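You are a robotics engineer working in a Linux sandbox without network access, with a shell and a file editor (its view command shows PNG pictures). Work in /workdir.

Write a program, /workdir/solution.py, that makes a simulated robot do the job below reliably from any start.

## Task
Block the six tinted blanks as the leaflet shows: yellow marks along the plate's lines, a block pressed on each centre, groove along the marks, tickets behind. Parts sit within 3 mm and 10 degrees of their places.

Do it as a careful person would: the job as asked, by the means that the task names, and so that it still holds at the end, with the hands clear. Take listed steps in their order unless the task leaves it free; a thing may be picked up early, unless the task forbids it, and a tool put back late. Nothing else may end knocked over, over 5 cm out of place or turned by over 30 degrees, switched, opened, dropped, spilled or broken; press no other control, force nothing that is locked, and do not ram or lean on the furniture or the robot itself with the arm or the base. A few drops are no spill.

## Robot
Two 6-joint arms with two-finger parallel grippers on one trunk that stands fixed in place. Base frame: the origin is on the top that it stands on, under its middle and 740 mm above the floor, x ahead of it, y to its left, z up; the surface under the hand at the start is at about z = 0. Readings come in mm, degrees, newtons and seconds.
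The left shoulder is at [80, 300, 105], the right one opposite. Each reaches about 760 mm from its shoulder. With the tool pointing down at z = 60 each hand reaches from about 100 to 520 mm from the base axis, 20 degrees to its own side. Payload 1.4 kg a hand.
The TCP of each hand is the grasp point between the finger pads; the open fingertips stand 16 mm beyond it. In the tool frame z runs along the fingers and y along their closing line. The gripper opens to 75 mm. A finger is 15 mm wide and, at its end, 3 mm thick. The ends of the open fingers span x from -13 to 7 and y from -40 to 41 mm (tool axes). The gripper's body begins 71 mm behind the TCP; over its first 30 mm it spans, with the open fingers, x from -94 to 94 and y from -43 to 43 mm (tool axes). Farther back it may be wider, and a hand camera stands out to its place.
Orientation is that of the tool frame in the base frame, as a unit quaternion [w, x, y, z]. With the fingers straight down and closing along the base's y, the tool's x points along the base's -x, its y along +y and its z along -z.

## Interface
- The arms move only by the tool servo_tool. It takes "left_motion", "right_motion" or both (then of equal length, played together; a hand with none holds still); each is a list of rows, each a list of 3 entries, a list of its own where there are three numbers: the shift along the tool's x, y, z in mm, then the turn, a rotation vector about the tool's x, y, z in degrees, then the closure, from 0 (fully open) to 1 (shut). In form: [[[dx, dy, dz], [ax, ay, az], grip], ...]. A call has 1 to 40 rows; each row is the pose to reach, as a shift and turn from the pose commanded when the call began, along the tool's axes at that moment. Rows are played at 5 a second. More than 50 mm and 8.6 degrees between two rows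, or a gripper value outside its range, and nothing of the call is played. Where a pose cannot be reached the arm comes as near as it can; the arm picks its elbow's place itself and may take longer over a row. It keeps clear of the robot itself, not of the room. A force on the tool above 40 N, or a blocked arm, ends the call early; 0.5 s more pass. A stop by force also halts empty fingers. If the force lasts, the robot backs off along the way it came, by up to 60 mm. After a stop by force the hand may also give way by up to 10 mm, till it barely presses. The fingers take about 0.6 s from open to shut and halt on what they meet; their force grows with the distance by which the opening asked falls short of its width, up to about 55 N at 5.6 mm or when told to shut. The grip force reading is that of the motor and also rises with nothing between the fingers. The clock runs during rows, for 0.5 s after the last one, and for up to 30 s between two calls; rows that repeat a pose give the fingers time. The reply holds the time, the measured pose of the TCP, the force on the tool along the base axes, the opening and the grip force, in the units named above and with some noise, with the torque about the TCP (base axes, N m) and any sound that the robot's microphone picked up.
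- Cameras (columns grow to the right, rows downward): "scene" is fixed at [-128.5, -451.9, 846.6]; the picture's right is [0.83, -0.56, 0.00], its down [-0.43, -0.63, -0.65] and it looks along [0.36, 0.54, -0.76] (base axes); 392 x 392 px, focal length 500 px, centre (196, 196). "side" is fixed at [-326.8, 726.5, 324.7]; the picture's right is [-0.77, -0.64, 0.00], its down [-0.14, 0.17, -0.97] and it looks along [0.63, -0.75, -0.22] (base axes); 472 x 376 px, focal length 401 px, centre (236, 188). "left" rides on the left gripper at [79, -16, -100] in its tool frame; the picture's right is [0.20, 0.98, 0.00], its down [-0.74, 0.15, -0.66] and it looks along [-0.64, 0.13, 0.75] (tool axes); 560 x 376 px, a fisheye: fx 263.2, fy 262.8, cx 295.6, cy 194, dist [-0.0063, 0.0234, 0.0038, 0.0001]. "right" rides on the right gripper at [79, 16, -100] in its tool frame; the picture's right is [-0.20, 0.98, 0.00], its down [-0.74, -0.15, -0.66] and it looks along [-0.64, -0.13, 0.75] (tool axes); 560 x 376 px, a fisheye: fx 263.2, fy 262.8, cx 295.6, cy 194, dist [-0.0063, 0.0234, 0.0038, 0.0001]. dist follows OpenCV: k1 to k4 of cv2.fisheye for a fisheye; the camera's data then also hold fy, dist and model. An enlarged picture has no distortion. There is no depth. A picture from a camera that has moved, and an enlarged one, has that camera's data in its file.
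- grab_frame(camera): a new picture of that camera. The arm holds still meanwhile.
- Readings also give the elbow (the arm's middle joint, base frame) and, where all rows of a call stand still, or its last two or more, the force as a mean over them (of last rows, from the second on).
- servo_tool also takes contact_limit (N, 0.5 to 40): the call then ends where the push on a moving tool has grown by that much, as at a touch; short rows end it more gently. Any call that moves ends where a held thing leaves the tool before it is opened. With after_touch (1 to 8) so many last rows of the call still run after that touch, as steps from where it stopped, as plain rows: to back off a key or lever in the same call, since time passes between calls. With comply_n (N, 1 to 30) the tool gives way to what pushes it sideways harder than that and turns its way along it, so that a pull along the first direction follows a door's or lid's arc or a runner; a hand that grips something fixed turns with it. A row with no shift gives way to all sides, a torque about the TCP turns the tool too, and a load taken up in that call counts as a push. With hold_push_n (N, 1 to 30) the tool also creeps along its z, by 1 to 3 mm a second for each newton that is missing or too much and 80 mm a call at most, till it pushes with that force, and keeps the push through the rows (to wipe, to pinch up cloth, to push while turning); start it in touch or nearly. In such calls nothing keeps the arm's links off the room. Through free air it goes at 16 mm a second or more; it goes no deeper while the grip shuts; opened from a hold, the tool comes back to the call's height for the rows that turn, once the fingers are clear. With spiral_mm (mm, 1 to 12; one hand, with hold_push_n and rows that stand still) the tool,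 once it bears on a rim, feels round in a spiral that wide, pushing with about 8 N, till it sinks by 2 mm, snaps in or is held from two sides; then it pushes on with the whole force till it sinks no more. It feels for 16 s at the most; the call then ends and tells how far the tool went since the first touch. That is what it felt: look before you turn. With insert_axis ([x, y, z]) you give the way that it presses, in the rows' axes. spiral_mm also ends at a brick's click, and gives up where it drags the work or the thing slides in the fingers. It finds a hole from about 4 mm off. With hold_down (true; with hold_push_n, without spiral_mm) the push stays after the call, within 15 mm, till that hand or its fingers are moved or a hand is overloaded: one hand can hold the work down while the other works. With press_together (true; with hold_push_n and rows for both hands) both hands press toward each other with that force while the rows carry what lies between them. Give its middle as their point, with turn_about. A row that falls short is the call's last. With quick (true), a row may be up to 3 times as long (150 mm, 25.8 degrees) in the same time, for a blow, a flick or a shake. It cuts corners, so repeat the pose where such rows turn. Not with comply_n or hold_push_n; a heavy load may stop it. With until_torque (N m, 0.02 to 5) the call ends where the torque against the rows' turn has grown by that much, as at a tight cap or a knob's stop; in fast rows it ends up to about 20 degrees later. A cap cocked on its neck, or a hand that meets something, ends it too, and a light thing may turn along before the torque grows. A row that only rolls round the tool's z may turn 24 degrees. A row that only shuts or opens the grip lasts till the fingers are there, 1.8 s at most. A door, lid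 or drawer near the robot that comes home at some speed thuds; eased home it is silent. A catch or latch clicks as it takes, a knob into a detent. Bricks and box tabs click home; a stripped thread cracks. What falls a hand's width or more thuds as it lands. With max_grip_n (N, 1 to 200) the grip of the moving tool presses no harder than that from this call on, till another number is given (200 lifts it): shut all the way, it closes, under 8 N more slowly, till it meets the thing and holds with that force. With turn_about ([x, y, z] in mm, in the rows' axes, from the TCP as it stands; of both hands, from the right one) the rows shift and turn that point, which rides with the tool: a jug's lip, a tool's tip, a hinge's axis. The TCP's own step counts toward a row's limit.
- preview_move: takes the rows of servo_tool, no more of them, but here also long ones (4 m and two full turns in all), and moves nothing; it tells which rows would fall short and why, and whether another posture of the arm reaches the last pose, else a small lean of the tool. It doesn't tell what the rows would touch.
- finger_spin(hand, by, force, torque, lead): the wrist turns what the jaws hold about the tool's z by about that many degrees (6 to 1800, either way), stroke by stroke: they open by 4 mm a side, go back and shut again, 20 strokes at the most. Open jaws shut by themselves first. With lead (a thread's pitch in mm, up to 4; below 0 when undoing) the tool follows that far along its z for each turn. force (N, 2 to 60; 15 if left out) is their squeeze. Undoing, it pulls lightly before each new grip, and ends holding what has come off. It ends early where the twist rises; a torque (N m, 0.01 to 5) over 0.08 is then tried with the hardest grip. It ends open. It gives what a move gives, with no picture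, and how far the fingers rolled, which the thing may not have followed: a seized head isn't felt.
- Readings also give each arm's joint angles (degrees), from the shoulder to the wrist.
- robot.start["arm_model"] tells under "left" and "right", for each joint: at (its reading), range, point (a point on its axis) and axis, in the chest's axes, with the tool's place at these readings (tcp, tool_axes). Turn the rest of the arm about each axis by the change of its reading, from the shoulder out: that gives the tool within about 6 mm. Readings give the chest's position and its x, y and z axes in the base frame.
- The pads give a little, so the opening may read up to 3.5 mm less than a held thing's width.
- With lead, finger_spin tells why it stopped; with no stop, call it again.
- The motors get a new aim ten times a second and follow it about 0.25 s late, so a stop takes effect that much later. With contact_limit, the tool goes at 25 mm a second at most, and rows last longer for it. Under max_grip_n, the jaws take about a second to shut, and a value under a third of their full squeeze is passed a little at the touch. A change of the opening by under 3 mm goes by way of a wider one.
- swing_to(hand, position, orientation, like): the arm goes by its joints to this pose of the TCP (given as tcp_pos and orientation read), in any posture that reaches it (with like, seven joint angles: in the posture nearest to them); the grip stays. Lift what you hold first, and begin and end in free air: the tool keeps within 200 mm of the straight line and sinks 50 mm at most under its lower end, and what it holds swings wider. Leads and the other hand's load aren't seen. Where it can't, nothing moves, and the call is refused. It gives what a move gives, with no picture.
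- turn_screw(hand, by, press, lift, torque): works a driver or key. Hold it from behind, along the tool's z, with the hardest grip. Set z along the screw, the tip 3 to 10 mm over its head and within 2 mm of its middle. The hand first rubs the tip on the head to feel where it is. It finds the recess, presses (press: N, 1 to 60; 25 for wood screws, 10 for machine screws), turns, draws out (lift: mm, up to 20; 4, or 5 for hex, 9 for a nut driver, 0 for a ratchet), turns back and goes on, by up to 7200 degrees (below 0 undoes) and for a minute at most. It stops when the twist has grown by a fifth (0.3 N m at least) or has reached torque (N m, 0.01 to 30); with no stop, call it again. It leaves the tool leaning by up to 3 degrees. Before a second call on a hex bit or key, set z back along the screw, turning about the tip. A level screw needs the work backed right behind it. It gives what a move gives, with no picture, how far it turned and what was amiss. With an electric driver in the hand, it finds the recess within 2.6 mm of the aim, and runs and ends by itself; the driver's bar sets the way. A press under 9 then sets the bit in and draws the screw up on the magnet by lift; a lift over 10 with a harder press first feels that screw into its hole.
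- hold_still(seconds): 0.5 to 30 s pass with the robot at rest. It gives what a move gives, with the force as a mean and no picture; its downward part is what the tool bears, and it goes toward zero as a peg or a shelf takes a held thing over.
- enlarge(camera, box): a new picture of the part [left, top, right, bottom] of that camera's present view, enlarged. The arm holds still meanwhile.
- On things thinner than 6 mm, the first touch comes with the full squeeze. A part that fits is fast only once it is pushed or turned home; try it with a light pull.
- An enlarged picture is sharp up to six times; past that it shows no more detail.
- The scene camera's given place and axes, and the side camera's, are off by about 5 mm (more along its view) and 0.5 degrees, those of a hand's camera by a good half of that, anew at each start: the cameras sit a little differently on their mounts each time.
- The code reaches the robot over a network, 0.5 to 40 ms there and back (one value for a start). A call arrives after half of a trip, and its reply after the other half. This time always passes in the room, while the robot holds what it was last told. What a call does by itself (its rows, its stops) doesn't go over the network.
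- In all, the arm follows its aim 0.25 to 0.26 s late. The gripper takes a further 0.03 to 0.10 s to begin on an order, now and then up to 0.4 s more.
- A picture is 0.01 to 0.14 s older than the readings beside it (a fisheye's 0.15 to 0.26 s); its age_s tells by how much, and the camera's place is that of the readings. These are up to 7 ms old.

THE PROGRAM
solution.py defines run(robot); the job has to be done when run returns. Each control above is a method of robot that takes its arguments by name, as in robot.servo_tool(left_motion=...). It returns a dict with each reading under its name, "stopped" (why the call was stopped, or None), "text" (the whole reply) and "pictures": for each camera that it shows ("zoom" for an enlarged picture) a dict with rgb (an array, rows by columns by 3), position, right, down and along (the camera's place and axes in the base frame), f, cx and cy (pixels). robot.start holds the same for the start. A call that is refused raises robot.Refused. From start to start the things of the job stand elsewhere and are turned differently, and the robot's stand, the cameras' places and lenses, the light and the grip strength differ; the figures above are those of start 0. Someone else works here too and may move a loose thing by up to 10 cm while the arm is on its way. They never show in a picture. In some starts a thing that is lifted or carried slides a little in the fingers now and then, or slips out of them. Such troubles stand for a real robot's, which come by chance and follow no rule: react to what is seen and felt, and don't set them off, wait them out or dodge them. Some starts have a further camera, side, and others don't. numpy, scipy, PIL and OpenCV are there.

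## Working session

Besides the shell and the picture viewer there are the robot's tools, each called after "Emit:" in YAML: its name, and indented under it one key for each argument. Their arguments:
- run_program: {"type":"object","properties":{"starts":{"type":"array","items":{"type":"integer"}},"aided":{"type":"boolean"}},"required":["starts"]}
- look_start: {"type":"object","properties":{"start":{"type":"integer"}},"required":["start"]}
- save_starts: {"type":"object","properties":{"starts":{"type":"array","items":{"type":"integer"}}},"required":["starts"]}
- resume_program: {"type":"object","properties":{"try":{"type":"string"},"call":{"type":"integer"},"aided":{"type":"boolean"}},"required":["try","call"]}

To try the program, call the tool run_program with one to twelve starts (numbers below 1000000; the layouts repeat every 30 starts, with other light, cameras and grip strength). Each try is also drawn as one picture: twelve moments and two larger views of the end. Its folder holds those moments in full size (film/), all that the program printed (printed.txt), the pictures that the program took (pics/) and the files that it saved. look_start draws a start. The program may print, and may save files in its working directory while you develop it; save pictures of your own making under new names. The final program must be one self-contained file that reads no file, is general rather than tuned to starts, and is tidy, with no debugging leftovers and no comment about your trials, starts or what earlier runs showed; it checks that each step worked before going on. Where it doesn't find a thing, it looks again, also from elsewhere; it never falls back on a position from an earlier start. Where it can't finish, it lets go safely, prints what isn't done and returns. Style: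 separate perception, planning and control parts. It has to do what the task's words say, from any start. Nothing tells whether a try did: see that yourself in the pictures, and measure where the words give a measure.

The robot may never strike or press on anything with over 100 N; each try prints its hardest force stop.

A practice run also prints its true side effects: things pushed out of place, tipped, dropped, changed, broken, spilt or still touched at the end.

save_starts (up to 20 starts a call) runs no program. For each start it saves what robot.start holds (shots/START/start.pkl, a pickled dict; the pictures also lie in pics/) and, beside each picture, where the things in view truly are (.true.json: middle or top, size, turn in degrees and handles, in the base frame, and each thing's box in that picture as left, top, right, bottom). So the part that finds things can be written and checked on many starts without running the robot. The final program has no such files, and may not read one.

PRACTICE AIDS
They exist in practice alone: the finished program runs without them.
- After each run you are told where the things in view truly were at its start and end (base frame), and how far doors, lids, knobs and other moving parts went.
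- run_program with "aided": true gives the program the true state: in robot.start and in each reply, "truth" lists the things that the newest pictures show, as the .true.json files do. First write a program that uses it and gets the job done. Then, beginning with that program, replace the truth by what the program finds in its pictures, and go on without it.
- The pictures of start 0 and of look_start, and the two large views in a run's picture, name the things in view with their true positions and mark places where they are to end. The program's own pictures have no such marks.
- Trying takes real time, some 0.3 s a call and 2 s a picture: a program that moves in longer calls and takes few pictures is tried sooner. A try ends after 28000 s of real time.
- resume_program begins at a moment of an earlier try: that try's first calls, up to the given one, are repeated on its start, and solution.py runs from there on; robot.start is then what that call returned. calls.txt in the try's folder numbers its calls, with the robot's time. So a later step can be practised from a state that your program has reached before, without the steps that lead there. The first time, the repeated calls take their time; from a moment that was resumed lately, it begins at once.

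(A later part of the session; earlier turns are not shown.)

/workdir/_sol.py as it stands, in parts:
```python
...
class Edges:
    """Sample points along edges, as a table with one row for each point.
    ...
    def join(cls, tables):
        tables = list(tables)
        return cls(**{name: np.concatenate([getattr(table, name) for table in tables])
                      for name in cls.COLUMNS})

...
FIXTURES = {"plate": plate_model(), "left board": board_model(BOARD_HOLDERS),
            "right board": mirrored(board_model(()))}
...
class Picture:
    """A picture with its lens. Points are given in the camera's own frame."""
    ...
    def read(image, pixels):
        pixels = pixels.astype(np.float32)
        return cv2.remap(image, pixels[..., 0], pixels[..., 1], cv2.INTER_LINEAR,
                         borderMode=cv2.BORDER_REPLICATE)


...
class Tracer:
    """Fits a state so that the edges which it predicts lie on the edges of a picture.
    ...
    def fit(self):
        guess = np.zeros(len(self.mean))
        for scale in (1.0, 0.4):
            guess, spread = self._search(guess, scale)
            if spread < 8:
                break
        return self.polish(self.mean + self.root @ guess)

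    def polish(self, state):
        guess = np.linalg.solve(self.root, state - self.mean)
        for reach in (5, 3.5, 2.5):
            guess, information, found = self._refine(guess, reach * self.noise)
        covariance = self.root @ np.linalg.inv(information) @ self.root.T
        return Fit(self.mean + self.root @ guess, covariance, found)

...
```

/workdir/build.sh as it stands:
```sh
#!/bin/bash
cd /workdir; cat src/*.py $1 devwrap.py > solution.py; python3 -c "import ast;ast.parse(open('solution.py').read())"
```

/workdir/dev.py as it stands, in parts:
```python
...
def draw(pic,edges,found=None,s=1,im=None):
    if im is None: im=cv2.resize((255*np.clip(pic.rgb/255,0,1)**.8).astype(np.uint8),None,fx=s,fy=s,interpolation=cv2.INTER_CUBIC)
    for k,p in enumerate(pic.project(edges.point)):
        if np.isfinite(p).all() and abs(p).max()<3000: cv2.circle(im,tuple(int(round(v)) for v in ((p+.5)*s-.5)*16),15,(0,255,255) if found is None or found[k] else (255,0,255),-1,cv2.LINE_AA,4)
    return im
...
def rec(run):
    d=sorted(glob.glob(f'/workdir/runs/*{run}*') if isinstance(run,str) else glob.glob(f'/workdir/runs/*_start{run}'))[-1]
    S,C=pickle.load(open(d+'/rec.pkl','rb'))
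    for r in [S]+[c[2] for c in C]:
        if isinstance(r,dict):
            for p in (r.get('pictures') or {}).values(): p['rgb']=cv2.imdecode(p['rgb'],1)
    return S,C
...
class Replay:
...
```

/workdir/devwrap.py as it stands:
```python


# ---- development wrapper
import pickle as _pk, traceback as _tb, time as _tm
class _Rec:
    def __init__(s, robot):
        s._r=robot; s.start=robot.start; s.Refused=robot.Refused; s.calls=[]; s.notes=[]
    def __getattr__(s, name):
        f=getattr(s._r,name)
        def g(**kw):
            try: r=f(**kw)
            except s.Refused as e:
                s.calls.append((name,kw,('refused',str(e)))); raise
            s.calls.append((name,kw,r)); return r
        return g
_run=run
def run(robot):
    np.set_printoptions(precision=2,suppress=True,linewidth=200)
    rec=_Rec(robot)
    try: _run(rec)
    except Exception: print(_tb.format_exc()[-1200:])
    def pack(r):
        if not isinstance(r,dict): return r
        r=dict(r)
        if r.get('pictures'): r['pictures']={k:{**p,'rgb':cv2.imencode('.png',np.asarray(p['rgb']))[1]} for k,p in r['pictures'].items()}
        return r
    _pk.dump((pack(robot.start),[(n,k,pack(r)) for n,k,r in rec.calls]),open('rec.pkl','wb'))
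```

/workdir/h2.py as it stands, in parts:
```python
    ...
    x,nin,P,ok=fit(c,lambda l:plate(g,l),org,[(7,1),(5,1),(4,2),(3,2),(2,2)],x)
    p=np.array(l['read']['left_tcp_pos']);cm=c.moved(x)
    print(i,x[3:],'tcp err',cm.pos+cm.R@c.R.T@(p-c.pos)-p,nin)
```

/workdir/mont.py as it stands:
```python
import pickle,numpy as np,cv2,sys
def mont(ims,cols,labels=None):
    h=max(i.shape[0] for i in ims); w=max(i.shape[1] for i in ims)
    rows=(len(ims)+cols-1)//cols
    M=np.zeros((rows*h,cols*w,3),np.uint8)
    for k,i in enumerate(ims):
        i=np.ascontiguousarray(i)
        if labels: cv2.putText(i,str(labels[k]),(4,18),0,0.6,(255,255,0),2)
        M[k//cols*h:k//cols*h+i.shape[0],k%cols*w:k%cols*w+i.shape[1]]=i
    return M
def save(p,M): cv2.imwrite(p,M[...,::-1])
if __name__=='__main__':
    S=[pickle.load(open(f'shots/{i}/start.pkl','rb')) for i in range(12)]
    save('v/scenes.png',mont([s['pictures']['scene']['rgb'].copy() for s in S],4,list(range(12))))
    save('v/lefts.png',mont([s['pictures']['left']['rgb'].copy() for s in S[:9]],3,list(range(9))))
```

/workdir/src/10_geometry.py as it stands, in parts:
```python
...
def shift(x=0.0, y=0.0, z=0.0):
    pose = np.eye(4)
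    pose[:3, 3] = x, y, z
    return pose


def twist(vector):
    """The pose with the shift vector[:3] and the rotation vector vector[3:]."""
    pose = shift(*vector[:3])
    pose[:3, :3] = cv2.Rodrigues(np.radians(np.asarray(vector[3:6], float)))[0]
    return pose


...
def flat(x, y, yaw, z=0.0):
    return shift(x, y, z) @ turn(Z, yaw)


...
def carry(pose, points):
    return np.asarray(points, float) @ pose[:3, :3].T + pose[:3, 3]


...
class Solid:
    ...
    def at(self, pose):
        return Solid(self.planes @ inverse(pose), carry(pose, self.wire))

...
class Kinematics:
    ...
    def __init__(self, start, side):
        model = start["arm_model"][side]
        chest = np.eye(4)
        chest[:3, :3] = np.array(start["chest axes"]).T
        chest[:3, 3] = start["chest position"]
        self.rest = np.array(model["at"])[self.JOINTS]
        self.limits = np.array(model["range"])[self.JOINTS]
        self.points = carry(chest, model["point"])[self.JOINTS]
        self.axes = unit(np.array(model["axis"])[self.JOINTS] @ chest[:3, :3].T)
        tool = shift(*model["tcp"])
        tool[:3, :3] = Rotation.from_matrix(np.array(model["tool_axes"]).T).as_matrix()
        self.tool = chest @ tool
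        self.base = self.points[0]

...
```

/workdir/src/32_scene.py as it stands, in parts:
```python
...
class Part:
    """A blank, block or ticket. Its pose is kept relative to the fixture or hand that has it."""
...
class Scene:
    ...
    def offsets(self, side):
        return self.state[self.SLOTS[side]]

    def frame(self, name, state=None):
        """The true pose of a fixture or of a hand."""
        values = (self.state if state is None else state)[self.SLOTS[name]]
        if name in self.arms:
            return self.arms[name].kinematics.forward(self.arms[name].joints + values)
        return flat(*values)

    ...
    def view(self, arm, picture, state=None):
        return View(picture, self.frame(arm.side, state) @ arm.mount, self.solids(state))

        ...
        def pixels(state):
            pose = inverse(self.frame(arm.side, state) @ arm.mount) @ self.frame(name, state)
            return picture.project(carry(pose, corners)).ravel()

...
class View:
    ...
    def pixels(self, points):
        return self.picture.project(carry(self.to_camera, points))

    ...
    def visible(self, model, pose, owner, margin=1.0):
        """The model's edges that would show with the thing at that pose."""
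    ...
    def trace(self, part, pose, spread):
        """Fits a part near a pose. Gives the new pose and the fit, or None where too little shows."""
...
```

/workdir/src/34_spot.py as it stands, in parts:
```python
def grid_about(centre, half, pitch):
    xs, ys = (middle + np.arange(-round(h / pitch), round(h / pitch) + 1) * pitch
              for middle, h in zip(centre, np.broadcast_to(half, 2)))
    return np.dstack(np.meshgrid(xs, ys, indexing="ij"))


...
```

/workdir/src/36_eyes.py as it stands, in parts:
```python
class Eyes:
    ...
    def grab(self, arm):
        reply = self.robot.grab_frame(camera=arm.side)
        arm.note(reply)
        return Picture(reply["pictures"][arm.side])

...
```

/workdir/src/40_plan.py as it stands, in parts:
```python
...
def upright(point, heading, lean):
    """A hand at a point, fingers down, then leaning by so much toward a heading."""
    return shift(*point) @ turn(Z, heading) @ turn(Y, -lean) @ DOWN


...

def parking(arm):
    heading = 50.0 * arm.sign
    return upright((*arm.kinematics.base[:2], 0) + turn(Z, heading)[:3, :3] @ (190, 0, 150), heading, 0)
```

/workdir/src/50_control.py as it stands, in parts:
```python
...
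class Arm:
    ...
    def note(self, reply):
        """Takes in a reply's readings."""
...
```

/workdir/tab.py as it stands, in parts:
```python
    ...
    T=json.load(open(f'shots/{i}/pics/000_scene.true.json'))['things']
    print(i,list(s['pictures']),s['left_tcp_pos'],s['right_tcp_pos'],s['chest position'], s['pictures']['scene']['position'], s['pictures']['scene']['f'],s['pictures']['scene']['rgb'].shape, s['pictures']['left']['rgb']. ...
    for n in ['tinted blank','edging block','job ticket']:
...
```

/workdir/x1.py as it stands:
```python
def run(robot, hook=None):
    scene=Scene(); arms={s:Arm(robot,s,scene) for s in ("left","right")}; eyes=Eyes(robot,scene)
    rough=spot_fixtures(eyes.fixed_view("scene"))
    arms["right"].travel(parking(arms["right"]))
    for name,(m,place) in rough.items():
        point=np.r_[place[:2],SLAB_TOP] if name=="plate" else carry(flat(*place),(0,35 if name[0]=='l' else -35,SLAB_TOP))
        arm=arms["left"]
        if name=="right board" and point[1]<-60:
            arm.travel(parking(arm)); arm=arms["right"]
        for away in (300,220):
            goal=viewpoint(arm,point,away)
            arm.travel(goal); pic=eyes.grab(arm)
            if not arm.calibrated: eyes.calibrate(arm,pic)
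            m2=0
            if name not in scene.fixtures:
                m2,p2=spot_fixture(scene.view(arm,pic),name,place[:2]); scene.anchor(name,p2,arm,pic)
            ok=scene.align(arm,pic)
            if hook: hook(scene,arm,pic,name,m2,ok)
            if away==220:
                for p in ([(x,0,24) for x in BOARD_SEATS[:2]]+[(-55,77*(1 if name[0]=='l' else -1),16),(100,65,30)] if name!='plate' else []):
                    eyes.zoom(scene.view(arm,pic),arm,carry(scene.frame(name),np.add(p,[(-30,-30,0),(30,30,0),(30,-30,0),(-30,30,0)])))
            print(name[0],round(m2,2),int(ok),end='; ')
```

Emit:
run_program:
  starts: [0,3,13,14,26,28]

```text
start 0: the program ran to its end; ended at 8 s after 4 calls; force stops 0; side effects: none; picture: runs/010_start0/film.png
truly, at the start (base frame, mm): tinted blank middle [274.0, 259.0, 24.0], turned -51.0 degrees; edging block middle [254.0, 335.0, 16.0], turned -86.0 degrees; tinted blank middle [351.0, -120.0, 24.0], turned -141.0 degrees; edging block middle [160.0, -184.0, 16.0], turned 59.0 degrees; job ticket middle [457.0, 336.0, 33.0], turned -86.0 degrees; tinted blank middle [181.0, -117.0, 24.0], turned -11.0 degrees; edging block middle [299.0, 338.0, 16.0], turned -86.0 degrees; tinted blank middle [359.0, 264.0, 24.0], turned -111.0 degrees; edging block middle [209.0, -194.0, 16.0], turned -91.0 degrees; job ticket middle [492.0, 338.0, 33.0], turned -86.0 degrees; tinted blank middle [444.0, 270.0, 24.0], turned -26.0 degrees; edging block middle [344.0, 341.0, 16.0], turned -86.0 degrees; tinted blank middle [266.0, -118.0, 24.0], turned -71.0 degrees; edging block middle [254.0, -195.0, 16.0], turned -91.0 degrees; job ticket middle [387.0, 331.0, 33.0], turned -86.0 degrees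; right safety lens middle [358.0, -306.0, 23.0], turned -90.0 degrees
truly, at the end (base frame, mm): tinted blank middle [274.0, 259.0, 24.0], turned -51.0 degrees; edging block middle [254.0, 335.0, 16.0], turned -86.0 degrees; tinted blank middle [351.0, -120.0, 24.0], turned -141.0 degrees; edging block middle [160.0, -184.0, 16.0], turned 59.0 degrees; job ticket middle [457.0, 336.0, 33.0], turned -86.0 degrees; tinted blank middle [181.0, -117.0, 24.0], turned -11.0 degrees; edging block middle [299.0, 338.0, 16.0], turned -86.0 degrees; tinted blank middle [359.0, 264.0, 24.0], turned -111.0 degrees; edging block middle [209.0, -194.0, 16.0], turned -91.0 degrees; job ticket middle [492.0, 338.0, 33.0], turned -86.0 degrees; tinted blank middle [444.0, 270.0, 24.0], turned -26.0 degrees; edging block middle [344.0, 341.0, 16.0], turned -86.0 degrees; tinted blank middle [266.0, -118.0, 24.0], turned -71.0 degrees; edging block middle [254.0, -195.0, 16.0], turned -91.0 degrees; job ticket middle [387.0, 331.0, 33.0], turned -86.0 degrees; left safety lens middle [288.0, -304.0, 23.0], turned -90.0 degrees
Traceback (most recent call last):
  File "solution.py", line 1134, in run
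    try: _run(rec)
         ~~~~^^^^^
  File "solution.py", line 1104, in run
    arm.travel(goal); pic=eyes.grab(arm)
                          ~~~~~~~~~^^^^^
  File "solution.py", line 910, in grab
    arm.note(reply)
    ~~~~~~~~^^^^^^^
  File "solution.py", line 1032, in note
    angles = np.array(reply[f"{self.side}_joint angles"])[Kinematics.JOINTS]
                      ~~~~~^^^^^^^^^^^^^^^^^^^^^^^^^^^^^
KeyError: 'left_joint angles'

start 3: the program ran to its end; ended at 7 s after 4 calls; force stops 0; side effects: none; picture: runs/010_start3/film.png
truly, at the start (base frame, mm): tinted blank middle [252.0, 287.0, 24.0], turned -56.0 degrees; edging block middle [238.0, 364.0, 16.0], turned -91.0 degrees; tinted blank middle [455.0, -113.0, 24.0], turned -140.0 degrees; edging block middle [270.0, -188.0, 16.0], turned -90.0 degrees; job ticket middle [440.0, 349.0, 33.0], turned -91.0 degrees; tinted blank middle [285.0, -111.0, 24.0], turned -10.0 degrees; edging block middle [283.0, 363.0, 16.0], turned -91.0 degrees; tinted blank middle [337.0, 285.0, 24.0], turned -116.0 degrees; edging block middle [315.0, -189.0, 16.0], turned -90.0 degrees; job ticket middle [475.0, 348.0, 33.0], turned -91.0 degrees; tinted blank middle [422.0, 284.0, 24.0], turned -31.0 degrees; edging block middle [333.0, 349.0, 16.0], turned 75.0 degrees; tinted blank middle [370.0, -112.0, 24.0], turned -70.0 degrees; edging block middle [360.0, -189.0, 16.0], turned -90.0 degrees; job ticket middle [370.0, 350.0, 33.0], turned -91.0 degrees; right safety lens middle [358.0, -306.0, 23.0], turned -90.0 degrees
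truly, at the end (base frame, mm): tinted blank middle [252.0, 287.0, 24.0], turned -56.0 degrees; edging block middle [238.0, 364.0, 16.0], turned -91.0 degrees; tinted blank middle [455.0, -113.0, 24.0], turned -140.0 degrees; edging block middle [270.0, -188.0, 16.0], turned -90.0 degrees; job ticket middle [440.0, 349.0, 33.0], turned -91.0 degrees; tinted blank middle [285.0, -111.0, 24.0], turned -10.0 degrees; edging block middle [283.0, 363.0, 16.0], turned -91.0 degrees; tinted blank middle [337.0, 285.0, 24.0], turned -116.0 degrees; edging block middle [315.0, -189.0, 16.0], turned -90.0 degrees; job ticket middle [475.0, 348.0, 33.0], turned -91.0 degrees; tinted blank middle [422.0, 284.0, 24.0], turned -31.0 degrees; edging block middle [333.0, 349.0, 16.0], turned 75.0 degrees; tinted blank middle [370.0, -112.0, 24.0], turned -70.0 degrees; edging block middle [360.0, -189.0, 16.0], turned -90.0 degrees; job ticket middle [370.0, 350.0, 33.0], turned -91.0 degrees; left safety lens middle [288.0, -304.0, 23.0], turned -90.0 degrees
Traceback (most recent call last):
  File "solution.py", line 1134, in run
    try: _run(rec)
         ~~~~^^^^^
  File "solution.py", line 1104, in run
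    arm.travel(goal); pic=eyes.grab(arm)
                          ~~~~~~~~~^^^^^
  File "solution.py", line 910, in grab
    arm.note(reply)
    ~~~~~~~~^^^^^^^
  File "solution.py", line 1032, in note
    angles = np.array(reply[f"{self.side}_joint angles"])[Kinematics.JOINTS]
                      ~~~~~^^^^^^^^^^^^^^^^^^^^^^^^^^^^^
KeyError: 'left_joint angles'

start 13: the program ran to its end; ended at 11 s after 5 calls; force stops 0; side effects: none; picture: runs/010_start13/film.png
truly, at the start (base frame, mm): tinted blank middle [239.0, 379.0, 24.0], turned -56.0 degrees; edging block middle [210.0, 449.0, 16.0], turned -47.0 degrees; tinted blank middle [268.0, -18.0, 24.0], turned -140.0 degrees; edging block middle [83.0, -95.0, 16.0], turned -90.0 degrees; job ticket middle [427.0, 441.0, 33.0], turned -91.0 degrees; tinted blank middle [98.0, -18.0, 24.0], turned -10.0 degrees; edging block middle [270.0, 455.0, 16.0], turned -91.0 degrees; tinted blank middle [324.0, 378.0, 24.0], turned -116.0 degrees; edging block middle [128.0, -95.0, 16.0], turned -90.0 degrees; job ticket middle [462.0, 441.0, 33.0], turned -91.0 degrees; tinted blank middle [409.0, 376.0, 24.0], turned -31.0 degrees; edging block middle [315.0, 455.0, 16.0], turned -91.0 degrees; tinted blank middle [183.0, -18.0, 24.0], turned -70.0 degrees; edging block middle [173.0, -95.0, 16.0], turned -90.0 degrees; job ticket middle [357.0, 442.0, 33.0], turned -91.0 degrees; teal right temple middle [200.0, 629.0, 7.0], turned to 0.0 degrees (shut 0.0, open 89.0)
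truly, at the end (base frame, mm): tinted blank middle [239.0, 379.0, 24.0], turned -56.0 degrees; edging block middle [210.0, 449.0, 16.0], turned -47.0 degrees; tinted blank middle [268.0, -18.0, 24.0], turned -140.0 degrees; edging block middle [83.0, -95.0, 16.0], turned -90.0 degrees; job ticket middle [427.0, 441.0, 33.0], turned -91.0 degrees; tinted blank middle [98.0, -18.0, 24.0], turned -10.0 degrees; edging block middle [270.0, 455.0, 16.0], turned -91.0 degrees; tinted blank middle [324.0, 378.0, 24.0], turned -116.0 degrees; edging block middle [128.0, -95.0, 16.0], turned -90.0 degrees; job ticket middle [462.0, 441.0, 33.0], turned -91.0 degrees; tinted blank middle [409.0, 376.0, 24.0], turned -31.0 degrees; edging block middle [315.0, 455.0, 16.0], turned -91.0 degrees; tinted blank middle [183.0, -18.0, 24.0], turned -70.0 degrees; edging block middle [173.0, -95.0, 16.0], turned -90.0 degrees; job ticket middle [357.0, 442.0, 33.0], turned -91.0 degrees; right frame hinge middle [316.0, -454.0, 42.0], turned to 0.0 degrees (shut 0.0, open 80.0)
truly, parts that move: teal right temple turns from 0 (shut) to 89 (open) degrees: 0 at the start, 0 to 0 on the way, 0 at the end; right frame hinge turns from 0 (shut) to 80 (open) degrees: 0 at the start, 0 to 0 on the way, 0 at the end
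Traceback (most recent call last):
  File "solution.py", line 1134, in run
    try: _run(rec)
         ~~~~^^^^^
  File "solution.py", line 1104, in run
    arm.travel(goal); pic=eyes.grab(arm)
                          ~~~~~~~~~^^^^^
  File "solution.py", line 910, in grab
    arm.note(reply)
    ~~~~~~~~^^^^^^^
  File "solution.py", line 1032, in note
    angles = np.array(reply[f"{self.side}_joint angles"])[Kinematics.JOINTS]
                      ~~~~~^^^^^^^^^^^^^^^^^^^^^^^^^^^^^
KeyError: 'left_joint angles'

start 14: the program ran to its end; ended at 4 s after 2 calls; force stops 0; side effects: none; picture: runs/010_start14/film.png
truly, at the start (base frame, mm): tinted blank middle [117.0, 559.0, 24.0], turned -52.0 degrees; edging block middle [98.0, 635.0, 16.0], turned -87.0 degrees; tinted blank middle [345.0, 199.0, 24.0], turned -130.0 degrees; edging block middle [175.0, 92.0, 16.0], turned -80.0 degrees; job ticket middle [301.0, 632.0, 33.0], turned -87.0 degrees; tinted blank middle [177.0, 170.0, 24.0], turned 0.0 degrees; edging block middle [134.0, 643.0, 16.0], turned 105.0 degrees; tinted blank middle [202.0, 563.0, 24.0], turned -112.0 degrees; edging block middle [220.0, 99.0, 16.0], turned -80.0 degrees; job ticket middle [336.0, 634.0, 33.0], turned -87.0 degrees; tinted blank middle [286.0, 567.0, 24.0], turned -27.0 degrees; edging block middle [188.0, 639.0, 16.0], turned -87.0 degrees; tinted blank middle [261.0, 184.0, 24.0], turned -60.0 degrees; edging block middle [264.0, 107.0, 16.0], turned -80.0 degrees; job ticket middle [231.0, 629.0, 33.0], turned -87.0 degrees; leaflet middle [540.0, 346.0, 133.0], turned -90.0 degrees
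truly, at the end (base frame, mm): tinted blank middle [117.0, 559.0, 24.0], turned -52.0 degrees; edging block middle [98.0, 635.0, 16.0], turned -87.0 degrees; tinted blank middle [345.0, 199.0, 24.0], turned -130.0 degrees; edging block middle [175.0, 92.0, 16.0], turned -80.0 degrees; job ticket middle [301.0, 632.0, 33.0], turned -87.0 degrees; tinted blank middle [177.0, 170.0, 24.0], turned 0.0 degrees; edging block middle [134.0, 643.0, 16.0], turned 105.0 degrees; tinted blank middle [202.0, 563.0, 24.0], turned -112.0 degrees; edging block middle [220.0, 99.0, 16.0], turned -80.0 degrees; job ticket middle [336.0, 634.0, 33.0], turned -87.0 degrees; tinted blank middle [286.0, 567.0, 24.0], turned -27.0 degrees; edging block middle [188.0, 639.0, 16.0], turned -87.0 degrees; tinted blank middle [261.0, 184.0, 24.0], turned -60.0 degrees; edging block middle [264.0, 107.0, 16.0], turned -80.0 degrees; job ticket middle [231.0, 629.0, 33.0], turned -87.0 degrees; leaflet middle [540.0, 346.0, 133.0], turned -90.0 degrees
Traceback (most recent call last):
  File "solution.py", line 1134, in run
    try: _run(rec)
         ~~~~^^^^^
  File "solution.py", line 1096, in run
    arms["right"].travel(parking(arms["right"]))
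    ~~~~~~~~~~~~~~~~~~~~^^^^^^^^^^^^^^^^^^^^^^^^
  File "solution.py", line 1090, in travel
    raise Setback(f"the {self.side} arm was stopped on its way")
<run_path>.Setback: the right arm was stopped on its way

start 26: the program ran to its end; ended at 8 s after 4 calls; force stops 0; side effects: none; picture: runs/010_start26/film.png
truly, at the start (base frame, mm): tinted blank middle [259.0, 254.0, 24.0], turned -49.0 degrees; edging block middle [236.0, 329.0, 16.0], turned -84.0 degrees; tinted blank middle [432.0, -123.0, 24.0], turned -147.0 degrees; edging block middle [239.0, -177.0, 16.0], turned -97.0 degrees; job ticket middle [438.0, 339.0, 33.0], turned -84.0 degrees; tinted blank middle [263.0, -102.0, 24.0], turned -17.0 degrees; edging block middle [281.0, 334.0, 16.0], turned -84.0 degrees; tinted blank middle [344.0, 263.0, 24.0], turned -109.0 degrees; edging block middle [284.0, -182.0, 16.0], turned -97.0 degrees; job ticket middle [473.0, 342.0, 33.0], turned -84.0 degrees; tinted blank middle [428.0, 272.0, 24.0], turned -24.0 degrees; edging block middle [339.0, 327.0, 16.0], turned 32.0 degrees; tinted blank middle [348.0, -112.0, 24.0], turned -77.0 degrees; edging block middle [329.0, -188.0, 16.0], turned -97.0 degrees; job ticket middle [369.0, 331.0, 33.0], turned -84.0 degrees; right safety lens middle [358.0, -306.0, 23.0], turned -90.0 degrees
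truly, at the end (base frame, mm): tinted blank middle [259.0, 254.0, 24.0], turned -49.0 degrees; edging block middle [236.0, 329.0, 16.0], turned -84.0 degrees; tinted blank middle [432.0, -123.0, 24.0], turned -147.0 degrees; edging block middle [239.0, -177.0, 16.0], turned -97.0 degrees; job ticket middle [438.0, 339.0, 33.0], turned -84.0 degrees; tinted blank middle [263.0, -102.0, 24.0], turned -17.0 degrees; edging block middle [281.0, 334.0, 16.0], turned -84.0 degrees; tinted blank middle [344.0, 263.0, 24.0], turned -109.0 degrees; edging block middle [284.0, -182.0, 16.0], turned -97.0 degrees; job ticket middle [473.0, 342.0, 33.0], turned -84.0 degrees; tinted blank middle [428.0, 272.0, 24.0], turned -24.0 degrees; edging block middle [339.0, 327.0, 16.0], turned 32.0 degrees; tinted blank middle [348.0, -112.0, 24.0], turned -77.0 degrees; edging block middle [329.0, -188.0, 16.0], turned -97.0 degrees; job ticket middle [369.0, 331.0, 33.0], turned -84.0 degrees; left frame hinge middle [366.0, -416.0, 42.0], turned to 0.0 degrees (shut 0.0, open 80.0)
truly, parts that move: left frame hinge turns from 0 (shut) to 80 (open) degrees: 0 at the start, 0 to 0 on the way, 0 at the end
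Traceback (most recent call last):
  File "solution.py", line 1134, in run
    try: _run(rec)
         ~~~~^^^^^
  File "solution.py", line 1104, in run
    arm.travel(goal); pic=eyes.grab(arm)
                          ~~~~~~~~~^^^^^
  File "solution.py", line 910, in grab
    arm.note(reply)
    ~~~~~~~~^^^^^^^
  File "solution.py", line 1032, in note
    angles = np.array(reply[f"{self.side}_joint angles"])[Kinematics.JOINTS]
                      ~~~~~^^^^^^^^^^^^^^^^^^^^^^^^^^^^^
KeyError: 'left_joint angles'

start 28: the program ran to its end; ended at 8 s after 4 calls; force stops 0; side effects: none; picture: runs/010_start28/film.png
truly, at the start (base frame, mm): tinted blank middle [274.0, 233.0, 24.0], turned -56.0 degrees; edging block middle [260.0, 311.0, 16.0], turned -91.0 degrees; tinted blank middle [333.0, -148.0, 24.0], turned -148.0 degrees; edging block middle [140.0, -200.0, 16.0], turned -98.0 degrees; job ticket middle [462.0, 296.0, 33.0], turned -91.0 degrees; tinted blank middle [165.0, -126.0, 24.0], turned -18.0 degrees; edging block middle [305.0, 310.0, 16.0], turned -91.0 degrees; tinted blank middle [359.0, 232.0, 24.0], turned -116.0 degrees; edging block middle [184.0, -206.0, 16.0], turned -98.0 degrees; job ticket middle [497.0, 295.0, 33.0], turned -91.0 degrees; tinted blank middle [444.0, 231.0, 24.0], turned -31.0 degrees; edging block middle [350.0, 309.0, 16.0], turned -91.0 degrees; tinted blank middle [249.0, -137.0, 24.0], turned -78.0 degrees; edging block middle [229.0, -212.0, 16.0], turned -98.0 degrees; job ticket middle [392.0, 297.0, 33.0], turned -91.0 degrees; blank board middle [370.0, 266.0, 11.0], turned -91.0 degrees
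truly, at the end (base frame, mm): tinted blank middle [274.0, 233.0, 24.0], turned -56.0 degrees; edging block middle [260.0, 311.0, 16.0], turned -91.0 degrees; tinted blank middle [333.0, -148.0, 24.0], turned -148.0 degrees; edging block middle [140.0, -200.0, 16.0], turned -98.0 degrees; job ticket middle [462.0, 296.0, 33.0], turned -91.0 degrees; tinted blank middle [165.0, -126.0, 24.0], turned -18.0 degrees; edging block middle [305.0, 310.0, 16.0], turned -91.0 degrees; tinted blank middle [359.0, 232.0, 24.0], turned -116.0 degrees; edging block middle [184.0, -206.0, 16.0], turned -98.0 degrees; job ticket middle [497.0, 295.0, 33.0], turned -91.0 degrees; tinted blank middle [444.0, 231.0, 24.0], turned -31.0 degrees; edging block middle [350.0, 309.0, 16.0], turned -91.0 degrees; tinted blank middle [249.0, -137.0, 24.0], turned -78.0 degrees; edging block middle [229.0, -212.0, 16.0], turned -98.0 degrees; job ticket middle [392.0, 297.0, 33.0], turned -91.0 degrees; left safety lens middle [288.0, -354.0, 23.0], turned -90.0 degrees
Traceback (most recent call last):
  File "solution.py", line 1134, in run
    try: _run(rec)
         ~~~~^^^^^
  File "solution.py", line 1104, in run
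    arm.travel(goal); pic=eyes.grab(arm)
                          ~~~~~~~~~^^^^^
  File "solution.py", line 910, in grab
    arm.note(reply)
    ~~~~~~~~^^^^^^^
  File "solution.py", line 1032, in note
    angles = np.array(reply[f"{self.side}_joint angles"])[Kinematics.JOINTS]
                      ~~~~~^^^^^^^^^^^^^^^^^^^^^^^^^^^^^
KeyError: 'left_joint angles'
```

```bash
cd /workdir && python3 - <<'E'
from dev import *
S,C=rec(14)
print(S['right_tcp_pos'],S['left_tcp_pos'])
for n,k,r in C: print(n,{a:(len(b),np.round(b[-1][0]),np.round(b[-1][1])) if isinstance(b,list) else b for a,b in k.items()},repr(r['text'][:900]),list(r))
S,C=rec(13)
for n,k,r in C: print(n,r.get('right_tcp_pos'),r.get('left_tcp_pos'),r['stopped'])
print(S['arm_model']['right']['range'],S['arm_model']['right']['axis'])
E
```

```text
[397.0, -295.0, 121.9] [399.1, 294.5, 109.4]
grab_frame {'camera': 'scene'} 'taken' ['stopped', 'text', 'taken', 'pictures']
servo_tool {'right_motion': (14, array([ 217., -152.,  -24.]), array([-0., -2., 49.]))} "time: 4.0\nleft_tcp_pos: [399.2, 293.9, 109.4]\nleft_orientation: [-0.002, 0.0, 1.0, -0.005]\nleft_contact_force: [-0.4, 0.4, 0.0]\nleft_torque: [-0.02, 0.03, -0.01]\nleft_grip_width: 75.1\nleft_gripper_force: 0.0\nleft_joint angles: [0.7, 25.1, 0.0, 77.4, 77.7, 89.4, 0.6]\nleft_elbow: [192.0, 297.9, 344.0]\nright_tcp_pos: [213.3, -435.3, 152.3]\nright_orientation: [0.002, 0.367, 0.93, 0.003]\nright_contact_force: [-0.7, 0.2, 0.1]\nright_torque: [0.0, 0.0, 0.03]\nright_grip_width: 75.1\nright_gripper_force: 0.0\nright_joint angles: [-42.0, -5.0, 0.0, 103.1, 81.8, 89.6, 1.1]\nright_elbow: [57.9, -298.1, 368.0]\nright joints allow a turn about the tool's z of: [120.0, -130.0]\nthe right forearm leant on something, up to 18 N\nchest position: [0.1, -0.2, 105.1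]\nchest axes: [[1.0, -0.0001, 0.0], [0.0001, 1.0, 0.0], [0.0, 0.0, 1.0]]\nstops so far: 1\nstopped in row 13 (right hand): the arm was blocked; the comman" ['stopped', 'text', 'time', 'left_tcp_pos', 'left_orientation', 'left_contact_force', 'left_torque', 'left_grip_width', 'left_gripper_force', 'left_joint angles', 'left_elbow', 'right_tcp_pos', 'right_orientation', 'right_contact_force', 'right_torque', 'right_grip_width', 'right_gripper_force', 'right_joint angles', 'right_elbow', "right joints allow a turn about the tool's z of", 'the right forearm leant on something, up to 18 N', 'chest position', 'chest axes', 'stops so far', 'stopped in row 13 (right hand)', 'pictures']
grab_frame None None None
servo_tool [181.7, -445.1, 150.6] [189.4, 629.8, 112.6] None
servo_tool [181.9, -445.0, 150.5] [276.2, 194.9, 193.6] None
servo_tool [181.8, -445.0, 150.5] [276.2, 194.9, 193.6] None
grab_frame None None None
[[-148.0, 173.0], [-88.0, 118.0], [0.0, 0.0], [2.0, 175.0], [-88.0, 88.0], [2.0, 178.0], [-118.0, 118.0]] [[0.0, 0.0, 1.0], [-0.0071, 1.0, 0.0], [0.0, 0.0, 0.0], [-0.0071, 1.0, 0.0], [-0.0071, 1.0, 0.0], [-0.9997, -0.0071, 0.0217], [-0.0218, 0.0109, -0.9997]]
```

View /workdir/shots/14/pics/000_scene.png

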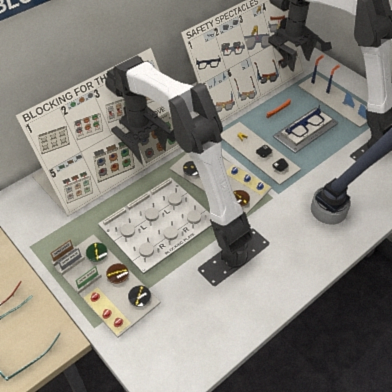

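```bash
cd /workdir && python3 - <<'E'
from dev import *
S,C=rec(14)
print(C[-1][2]['text'][860:]);print({k:np.round(p['position']).tolist() for k,p in S['pictures'].items()},list(C[-1][2]['pictures']))
import os;print(sorted(os.listdir('runs/010_start14/film')))
fs=sorted(glob.glob('runs/010_start14/film/*'))
ims=[cv2.imread(f)[...,::-1] for f in fs[-2:]]+[p['rgb'] for k,p in S['pictures'].items() if k=='side']
print([i.shape for i in ims])
save('v/a.png',mont([cv2.resize(i,None,fx=500/i.shape[0],fy=500/i.shape[0]) for i in ims],3))
E
```

```text
t hand): the arm was blocked; the commanded pose is now the measured one
{'scene': [-437.0, 874.0, 1172.0], 'right': [322.0, -279.0, 225.0], 'left': [321.0, 279.0, 210.0], 'side': [-182.0, 1102.0, 340.0]} []
['00_0s.png', '01_0s.png', '02_0s.png', '03_0s.png', '04_0s.png', '05_0s.png', '06_0s.png', '07_0s.png', '08_0s.png', '09_4s.png', '10_4s.png', '11_4s.png']
[(400, 640, 3), (400, 640, 3), (376, 472, 3)]
```

View /workdir/v/a.png

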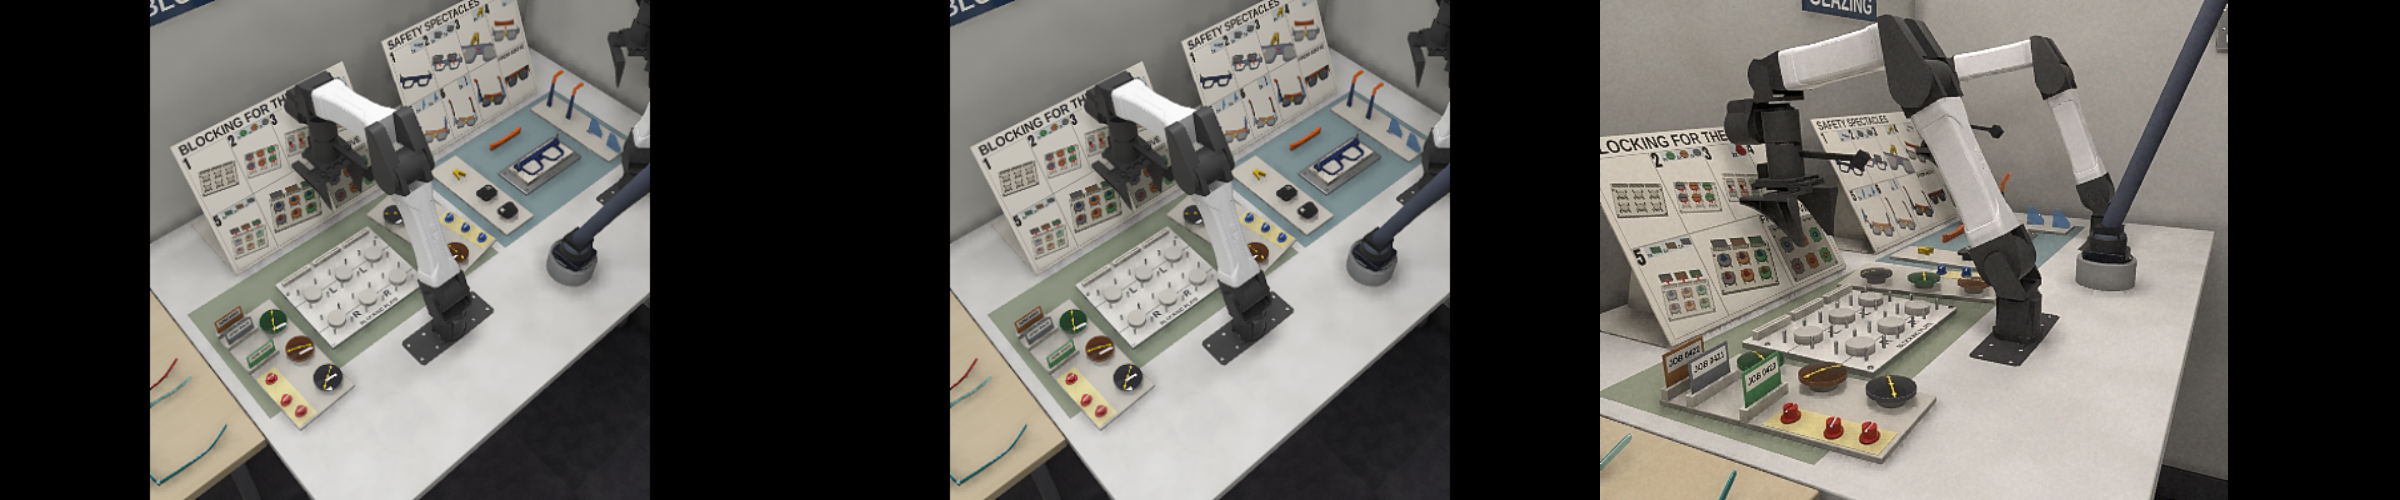

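```bash
cd /workdir && python3 - <<'E'
s=open('src/36_eyes.py').read()
s=s.replace('''        reply = self.robot.grab_frame(camera=arm.side)
        arm.note(reply)
        return Picture(reply["pictures"][arm.side])''','''        return Picture(self.robot.grab_frame(camera=arm.side)["pictures"][arm.side])''')
open('src/36_eyes.py','w').write(s)
s=open('src/40_plan.py').read()
a=s.index("def parking")
s=s[:a]+'''def parking(arm, work_y):
    """A drawn-in pose clear of the other hand's work, and no farther out, where a wall may be."""
    base = arm.kinematics.base
    outward = np.clip(arm.sign * (work_y - base[1]) + 300, 0, 160)
    heading = arm.sign * np.degrees(np.arcsin(outward / 190))
    return upright(carry(flat(*base[:2], heading), (190, 0, 150)), heading, 0)
'''
open('src/40_plan.py','w').write(s)
s=open('x1.py').read()
s=s.replace('parking(arms["right"])','parking(arms["right"],rough["right board"][1][1]-80)').replace("parking(arm))","parking(arm,rough['plate'][1][1]+80))")
open('x1.py','w').write(s)
E
./build.sh x1.py
```

```text
(no output)
```

Emit:
run_program:
  starts: [3]

```text
start 3: the program ran to its end; ended at 26 s after 25 calls; force stops 0; side effects: none; picture: runs/011_start3/film.png
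truly, at the start (base frame, mm): tinted blank middle [252.0, 287.0, 24.0], turned -56.0 degrees; edging block middle [238.0, 364.0, 16.0], turned -91.0 degrees; tinted blank middle [455.0, -113.0, 24.0], turned -140.0 degrees; edging block middle [270.0, -188.0, 16.0], turned -90.0 degrees; job ticket middle [440.0, 349.0, 33.0], turned -91.0 degrees; tinted blank middle [285.0, -111.0, 24.0], turned -10.0 degrees; edging block middle [283.0, 363.0, 16.0], turned -91.0 degrees; tinted blank middle [337.0, 285.0, 24.0], turned -116.0 degrees; edging block middle [315.0, -189.0, 16.0], turned -90.0 degrees; job ticket middle [475.0, 348.0, 33.0], turned -91.0 degrees; tinted blank middle [422.0, 284.0, 24.0], turned -31.0 degrees; edging block middle [333.0, 349.0, 16.0], turned 75.0 degrees; tinted blank middle [370.0, -112.0, 24.0], turned -70.0 degrees; edging block middle [360.0, -189.0, 16.0], turned -90.0 degrees; job ticket middle [370.0, 350.0, 33.0], turned -91.0 degrees; right safety lens middle [358.0, -306.0, 23.0], turned -90.0 degrees
truly, at the end (base frame, mm): tinted blank middle [252.0, 287.0, 24.0], turned -56.0 degrees; edging block middle [238.0, 364.0, 16.0], turned -91.0 degrees; tinted blank middle [455.0, -113.0, 24.0], turned -140.0 degrees; edging block middle [270.0, -188.0, 16.0], turned -90.0 degrees; job ticket middle [440.0, 349.0, 33.0], turned -91.0 degrees; tinted blank middle [285.0, -111.0, 24.0], turned -10.0 degrees; edging block middle [283.0, 363.0, 16.0], turned -91.0 degrees; tinted blank middle [337.0, 285.0, 24.0], turned -116.0 degrees; edging block middle [315.0, -189.0, 16.0], turned -90.0 degrees; job ticket middle [475.0, 348.0, 33.0], turned -91.0 degrees; tinted blank middle [422.0, 284.0, 24.0], turned -31.0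 degrees; edging block middle [333.0, 349.0, 16.0], turned 75.0 degrees; tinted blank middle [370.0, -112.0, 24.0], turned -70.0 degrees; edging block middle [360.0, -189.0, 16.0], turned -90.0 degrees; job ticket middle [370.0, 350.0, 33.0], turned -91.0 degrees; blank board middle [380.0, -146.0, 10.0], turned -90.0 degrees
truly, parts that move: teal right temple turns from 0 (shut) to 89 (open) degrees: 0 at the start, 0 to 0 on the way, 0 at the end
p 0.52 1; p 0 1; l 0.38 1; l 0 1; r 0.36 1; r 0 1;
```

```bash
cd /workdir && cat > t4.py <<'E'
from dev import *
exec(open('x1.py').read())
ims=[]
def hook(scene,arm,pic,name,m2,ok):
    v=scene.view(arm,pic);im=None
    E=Edges.join(v.visible(FIXTURES[n],scene.frame(n),n,2).at(v.to_camera@scene.frame(n)) for n in scene.fixtures)
    t=Tracer(pic,lambda s:E.at(twist(s)),np.zeros(6),np.eye(6)*1e-4).polish(np.zeros(6))
    ims.append(draw(pic,E,t.found));print(len(E),round(t.share,2),scene.state[:9],scene.offsets(arm.side))
run(Replay(int(sys.argv[1])),hook)
save('v/a.png',mont(ims,3))
E
python3 t4.py 3
```

```text
348 0.95 [363.75  85.1    0.83   0.     0.     0.     0.     0.     0.  ] [ 0.01  0.22 -0.03 -2.5   0.41 -0.12]
p 0.52 1; 309 0.95 [363.62  85.08   0.6    0.     0.     0.     0.     0.     0.  ] [ 0.03  0.19 -0.04 -2.56  0.33 -0.48]
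p 0 1; 510 0.75 [364.02  85.56  -0.02 347.47 285.94  -0.83   0.     0.     0.  ] [ 0.19 -0.12 -0.3  -2.34  0.25 -0.96]
l 0.38 1; 396 0.8 [363.96  85.57   0.06 347.34 285.94  -0.72   0.     0.     0.  ] [ 0.28 -0.19 -0.17 -2.36  0.32 -0.55]
l 0 1; 670 0.7 [ 359.35   79.31   -1.15  346.87  280.02   -1.92  372.67 -117.69   -1.53] [-0.17  0.83 -0.62  1.74  2.52 -0.01]
r 0.36 1; 515 0.79 [ 356.39   75.33   -1.94  346.57  276.24   -2.71  366.87 -121.95   -2.27] [-0.47 -0.29  0.63  1.52  2.77  0.41]
r 0 1; 
```

View /workdir/v/a.png

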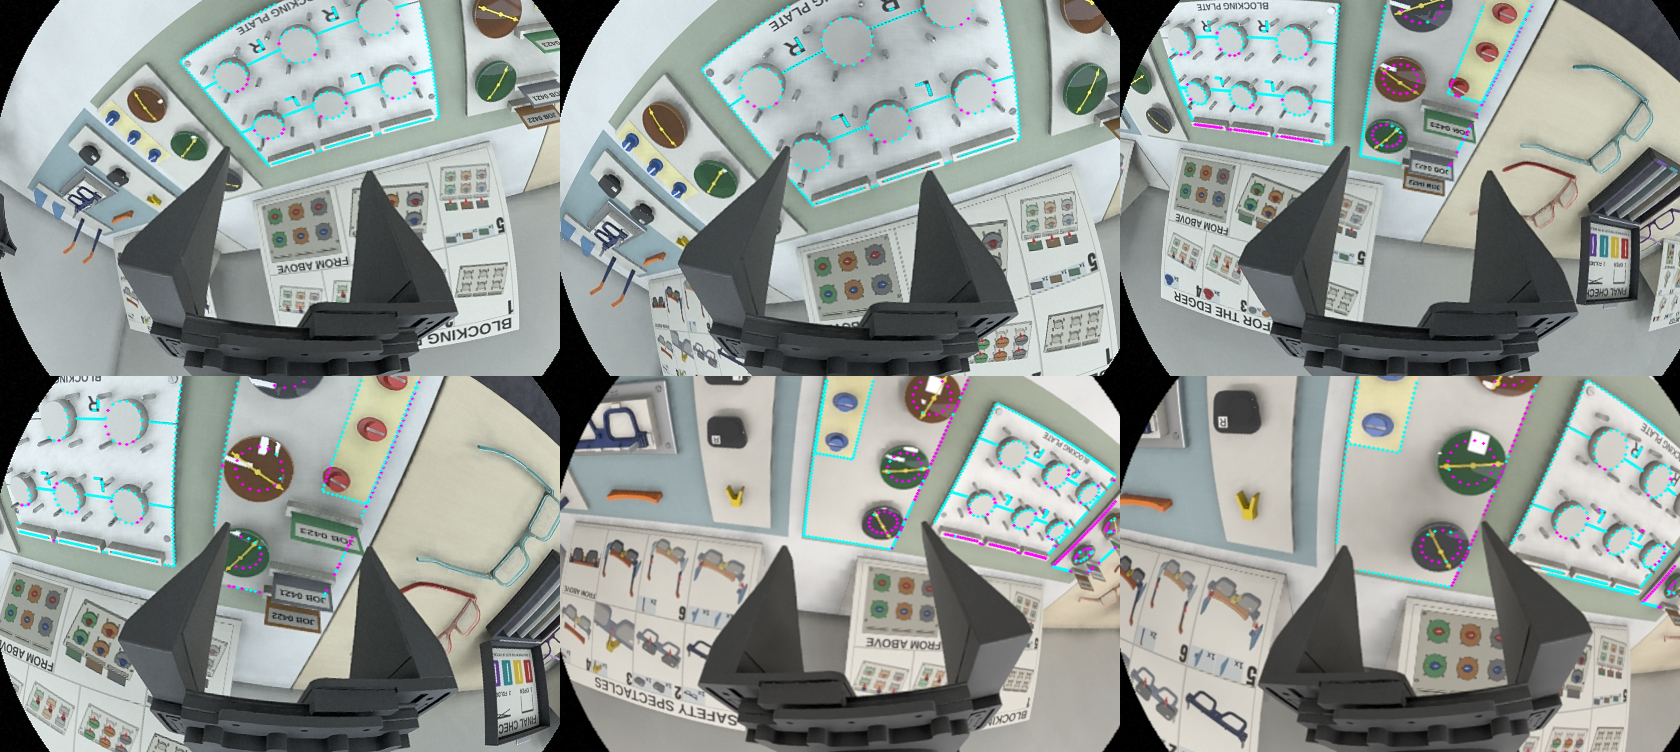

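```bash
cd /workdir && cat > t5.py <<'E'
from dev import *
exec(open('x1.py').read())
ims=[]
def top(v,T,half,z,mm):
    g=grid_about((0,0),half,mm);P=carry(T,np.dstack([g,np.full(g.shape[:2],z)]));return v.picture.read(v.picture.rgb,v.pixels(P)).astype(np.uint8)
def hook(scene,arm,pic,name,m2,ok):
    if name!='plate':
        v=scene.view(arm,pic);s=1 if name[0]=='l' else -1;im=top(v,scene.frame(name)@shift(10,35*s),(150,85),8,.5).copy()
        for p in FIXTURES[name].edges.point:
            if p[2]==8: cv2.circle(im,(int(round((p[1]-35*s+85)*2)),int(round((p[0]-10+150)*2))),1,(255,0,255),-1)
        ims.append(im)
run(Replay(int(sys.argv[1])),hook)
save('v/a.png',mont(ims,4))
E
python3 t5.py 3
```

```text
p 0.52 1; p 0 1; l 0.38 1; l 0 1; r 0.36 1; r 0 1; 
```

View /workdir/v/a.png

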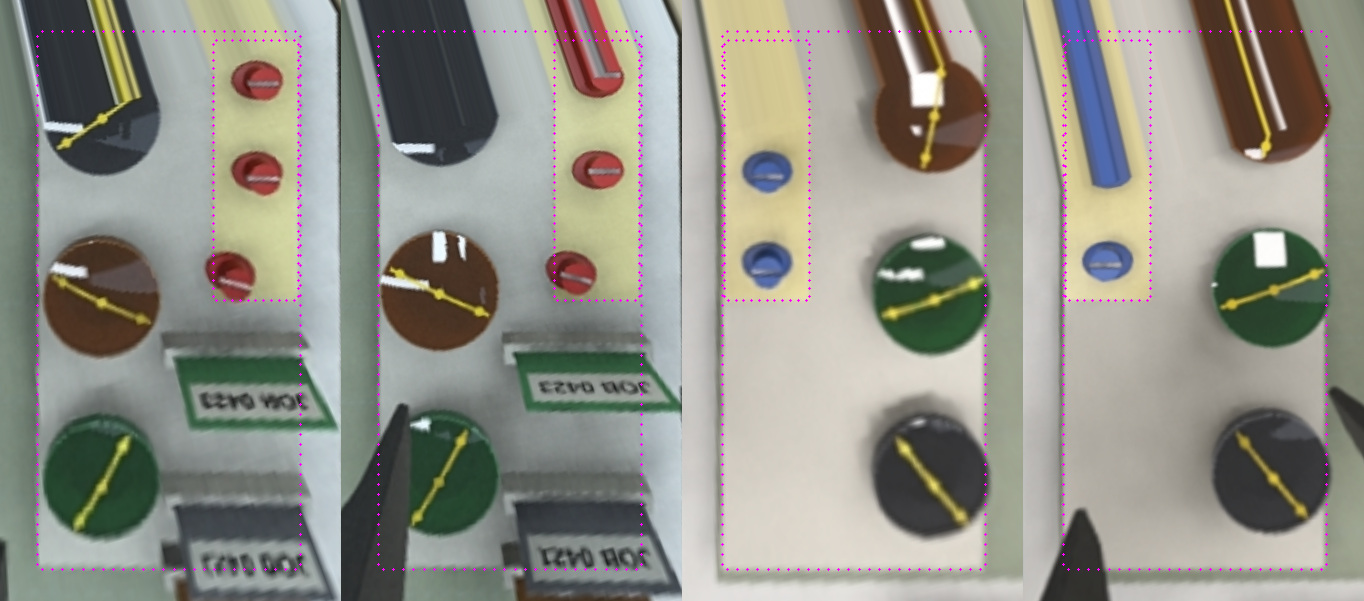

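```bash
cd /workdir && cat > t5.py <<'E'
from dev import *
exec(open('x1.py').read())
ims=[]
def top(v,T,half,z,mm):
    g=grid_about((0,0),half,mm);P=carry(T,np.dstack([g,np.full(g.shape[:2],z)]));return v.picture.read(v.picture.rgb,v.pixels(P)).astype(np.uint8)
def hook(scene,arm,pic,name,m2,ok):
    v=scene.view(arm,pic);print()
    for n in scene.fixtures:
        r=v.trace(Part(n,'',FIXTURES[n],n,np.eye(4)),scene.frame(n),[3,3,4,1,1,1]) if False else None
        E=v.visible(FIXTURES[n],scene.frame(n),n,2)
        if len(E)<60: continue
        f=Tracer(pic,lambda s:E.at(v.to_camera@scene.frame(n)@twist(s)),np.zeros(6),np.diag([9,9,25,1,1,1.])).fit()
        print(n,len(E),round(f.share,2),f.state,np.sqrt(np.diag(f.covariance)))
    if name[0]=='r':
        E=Edges.join(v.visible(FIXTURES[n],scene.frame(n),n,2).at(v.to_camera@scene.frame(n)) for n in scene.fixtures)
        ims.append(draw(pic,E[::2],None,3)[:750,600:])
run(Replay(int(sys.argv[1])),hook)
save('v/a.png',ims[0])
E
python3 t5.py 3
```

```text
plate 348 0.96 [-0.03 -0.    0.06  0.03  0.05  0.01] [0.18 0.14 0.31 0.16 0.18 0.09]
p 0.52 1; 
plate 309 0.95 [-0.   -0.02 -0.01  0.02 -0.02  0.01] [0.11 0.14 0.22 0.13 0.17 0.08]
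p 0 1; 
plate 300 0.82 [-0.5   0.43  0.77  0.26  0.    0.07] [0.4  0.35 0.57 0.17 0.24 0.13]
left board 210 0.64 [ 0.52  0.22 -1.59  0.44 -0.03 -0.11] [0.57 0.16 0.78 0.54 0.33 0.14]
l 0.38 1; 
plate 225 0.93 [-0.35  0.51  0.67  0.21  0.2   0.03] [0.28 0.34 0.5  0.19 0.22 0.12]
left board 171 0.64 [ 0.26  0.14 -1.23  0.49  0.13 -0.01] [0.39 0.14 0.58 0.53 0.3  0.16]
l 0 1; 
plate 357 0.82 [-0.07 -0.63  0.72 -0.15 -0.34 -0.11] [0.22 0.54 0.54 0.15 0.24 0.11]
left board 90 0.77 [ 0.5  -1.25 -2.1   0.91 -0.38  0.19] [1.37 2.55 1.5  0.4  0.5  0.74]
right board 223 0.74 [ 1.34 -0.02 -2.49 -0.19 -0.42 -0.09] [0.58 0.12 0.56 0.45 0.22 0.11]
r 0.36 1; 
plate 307 0.93 [-0.07 -0.24  0.04 -0.18 -0.24 -0.08] [0.14 0.37 0.36 0.14 0.2  0.09]
right board 170 0.72 [ 0.72 -0.17 -1.88 -0.   -0.42 -0.11] [0.35 0.11 0.41 0.48 0.2  0.12]
r 0 1; 
```

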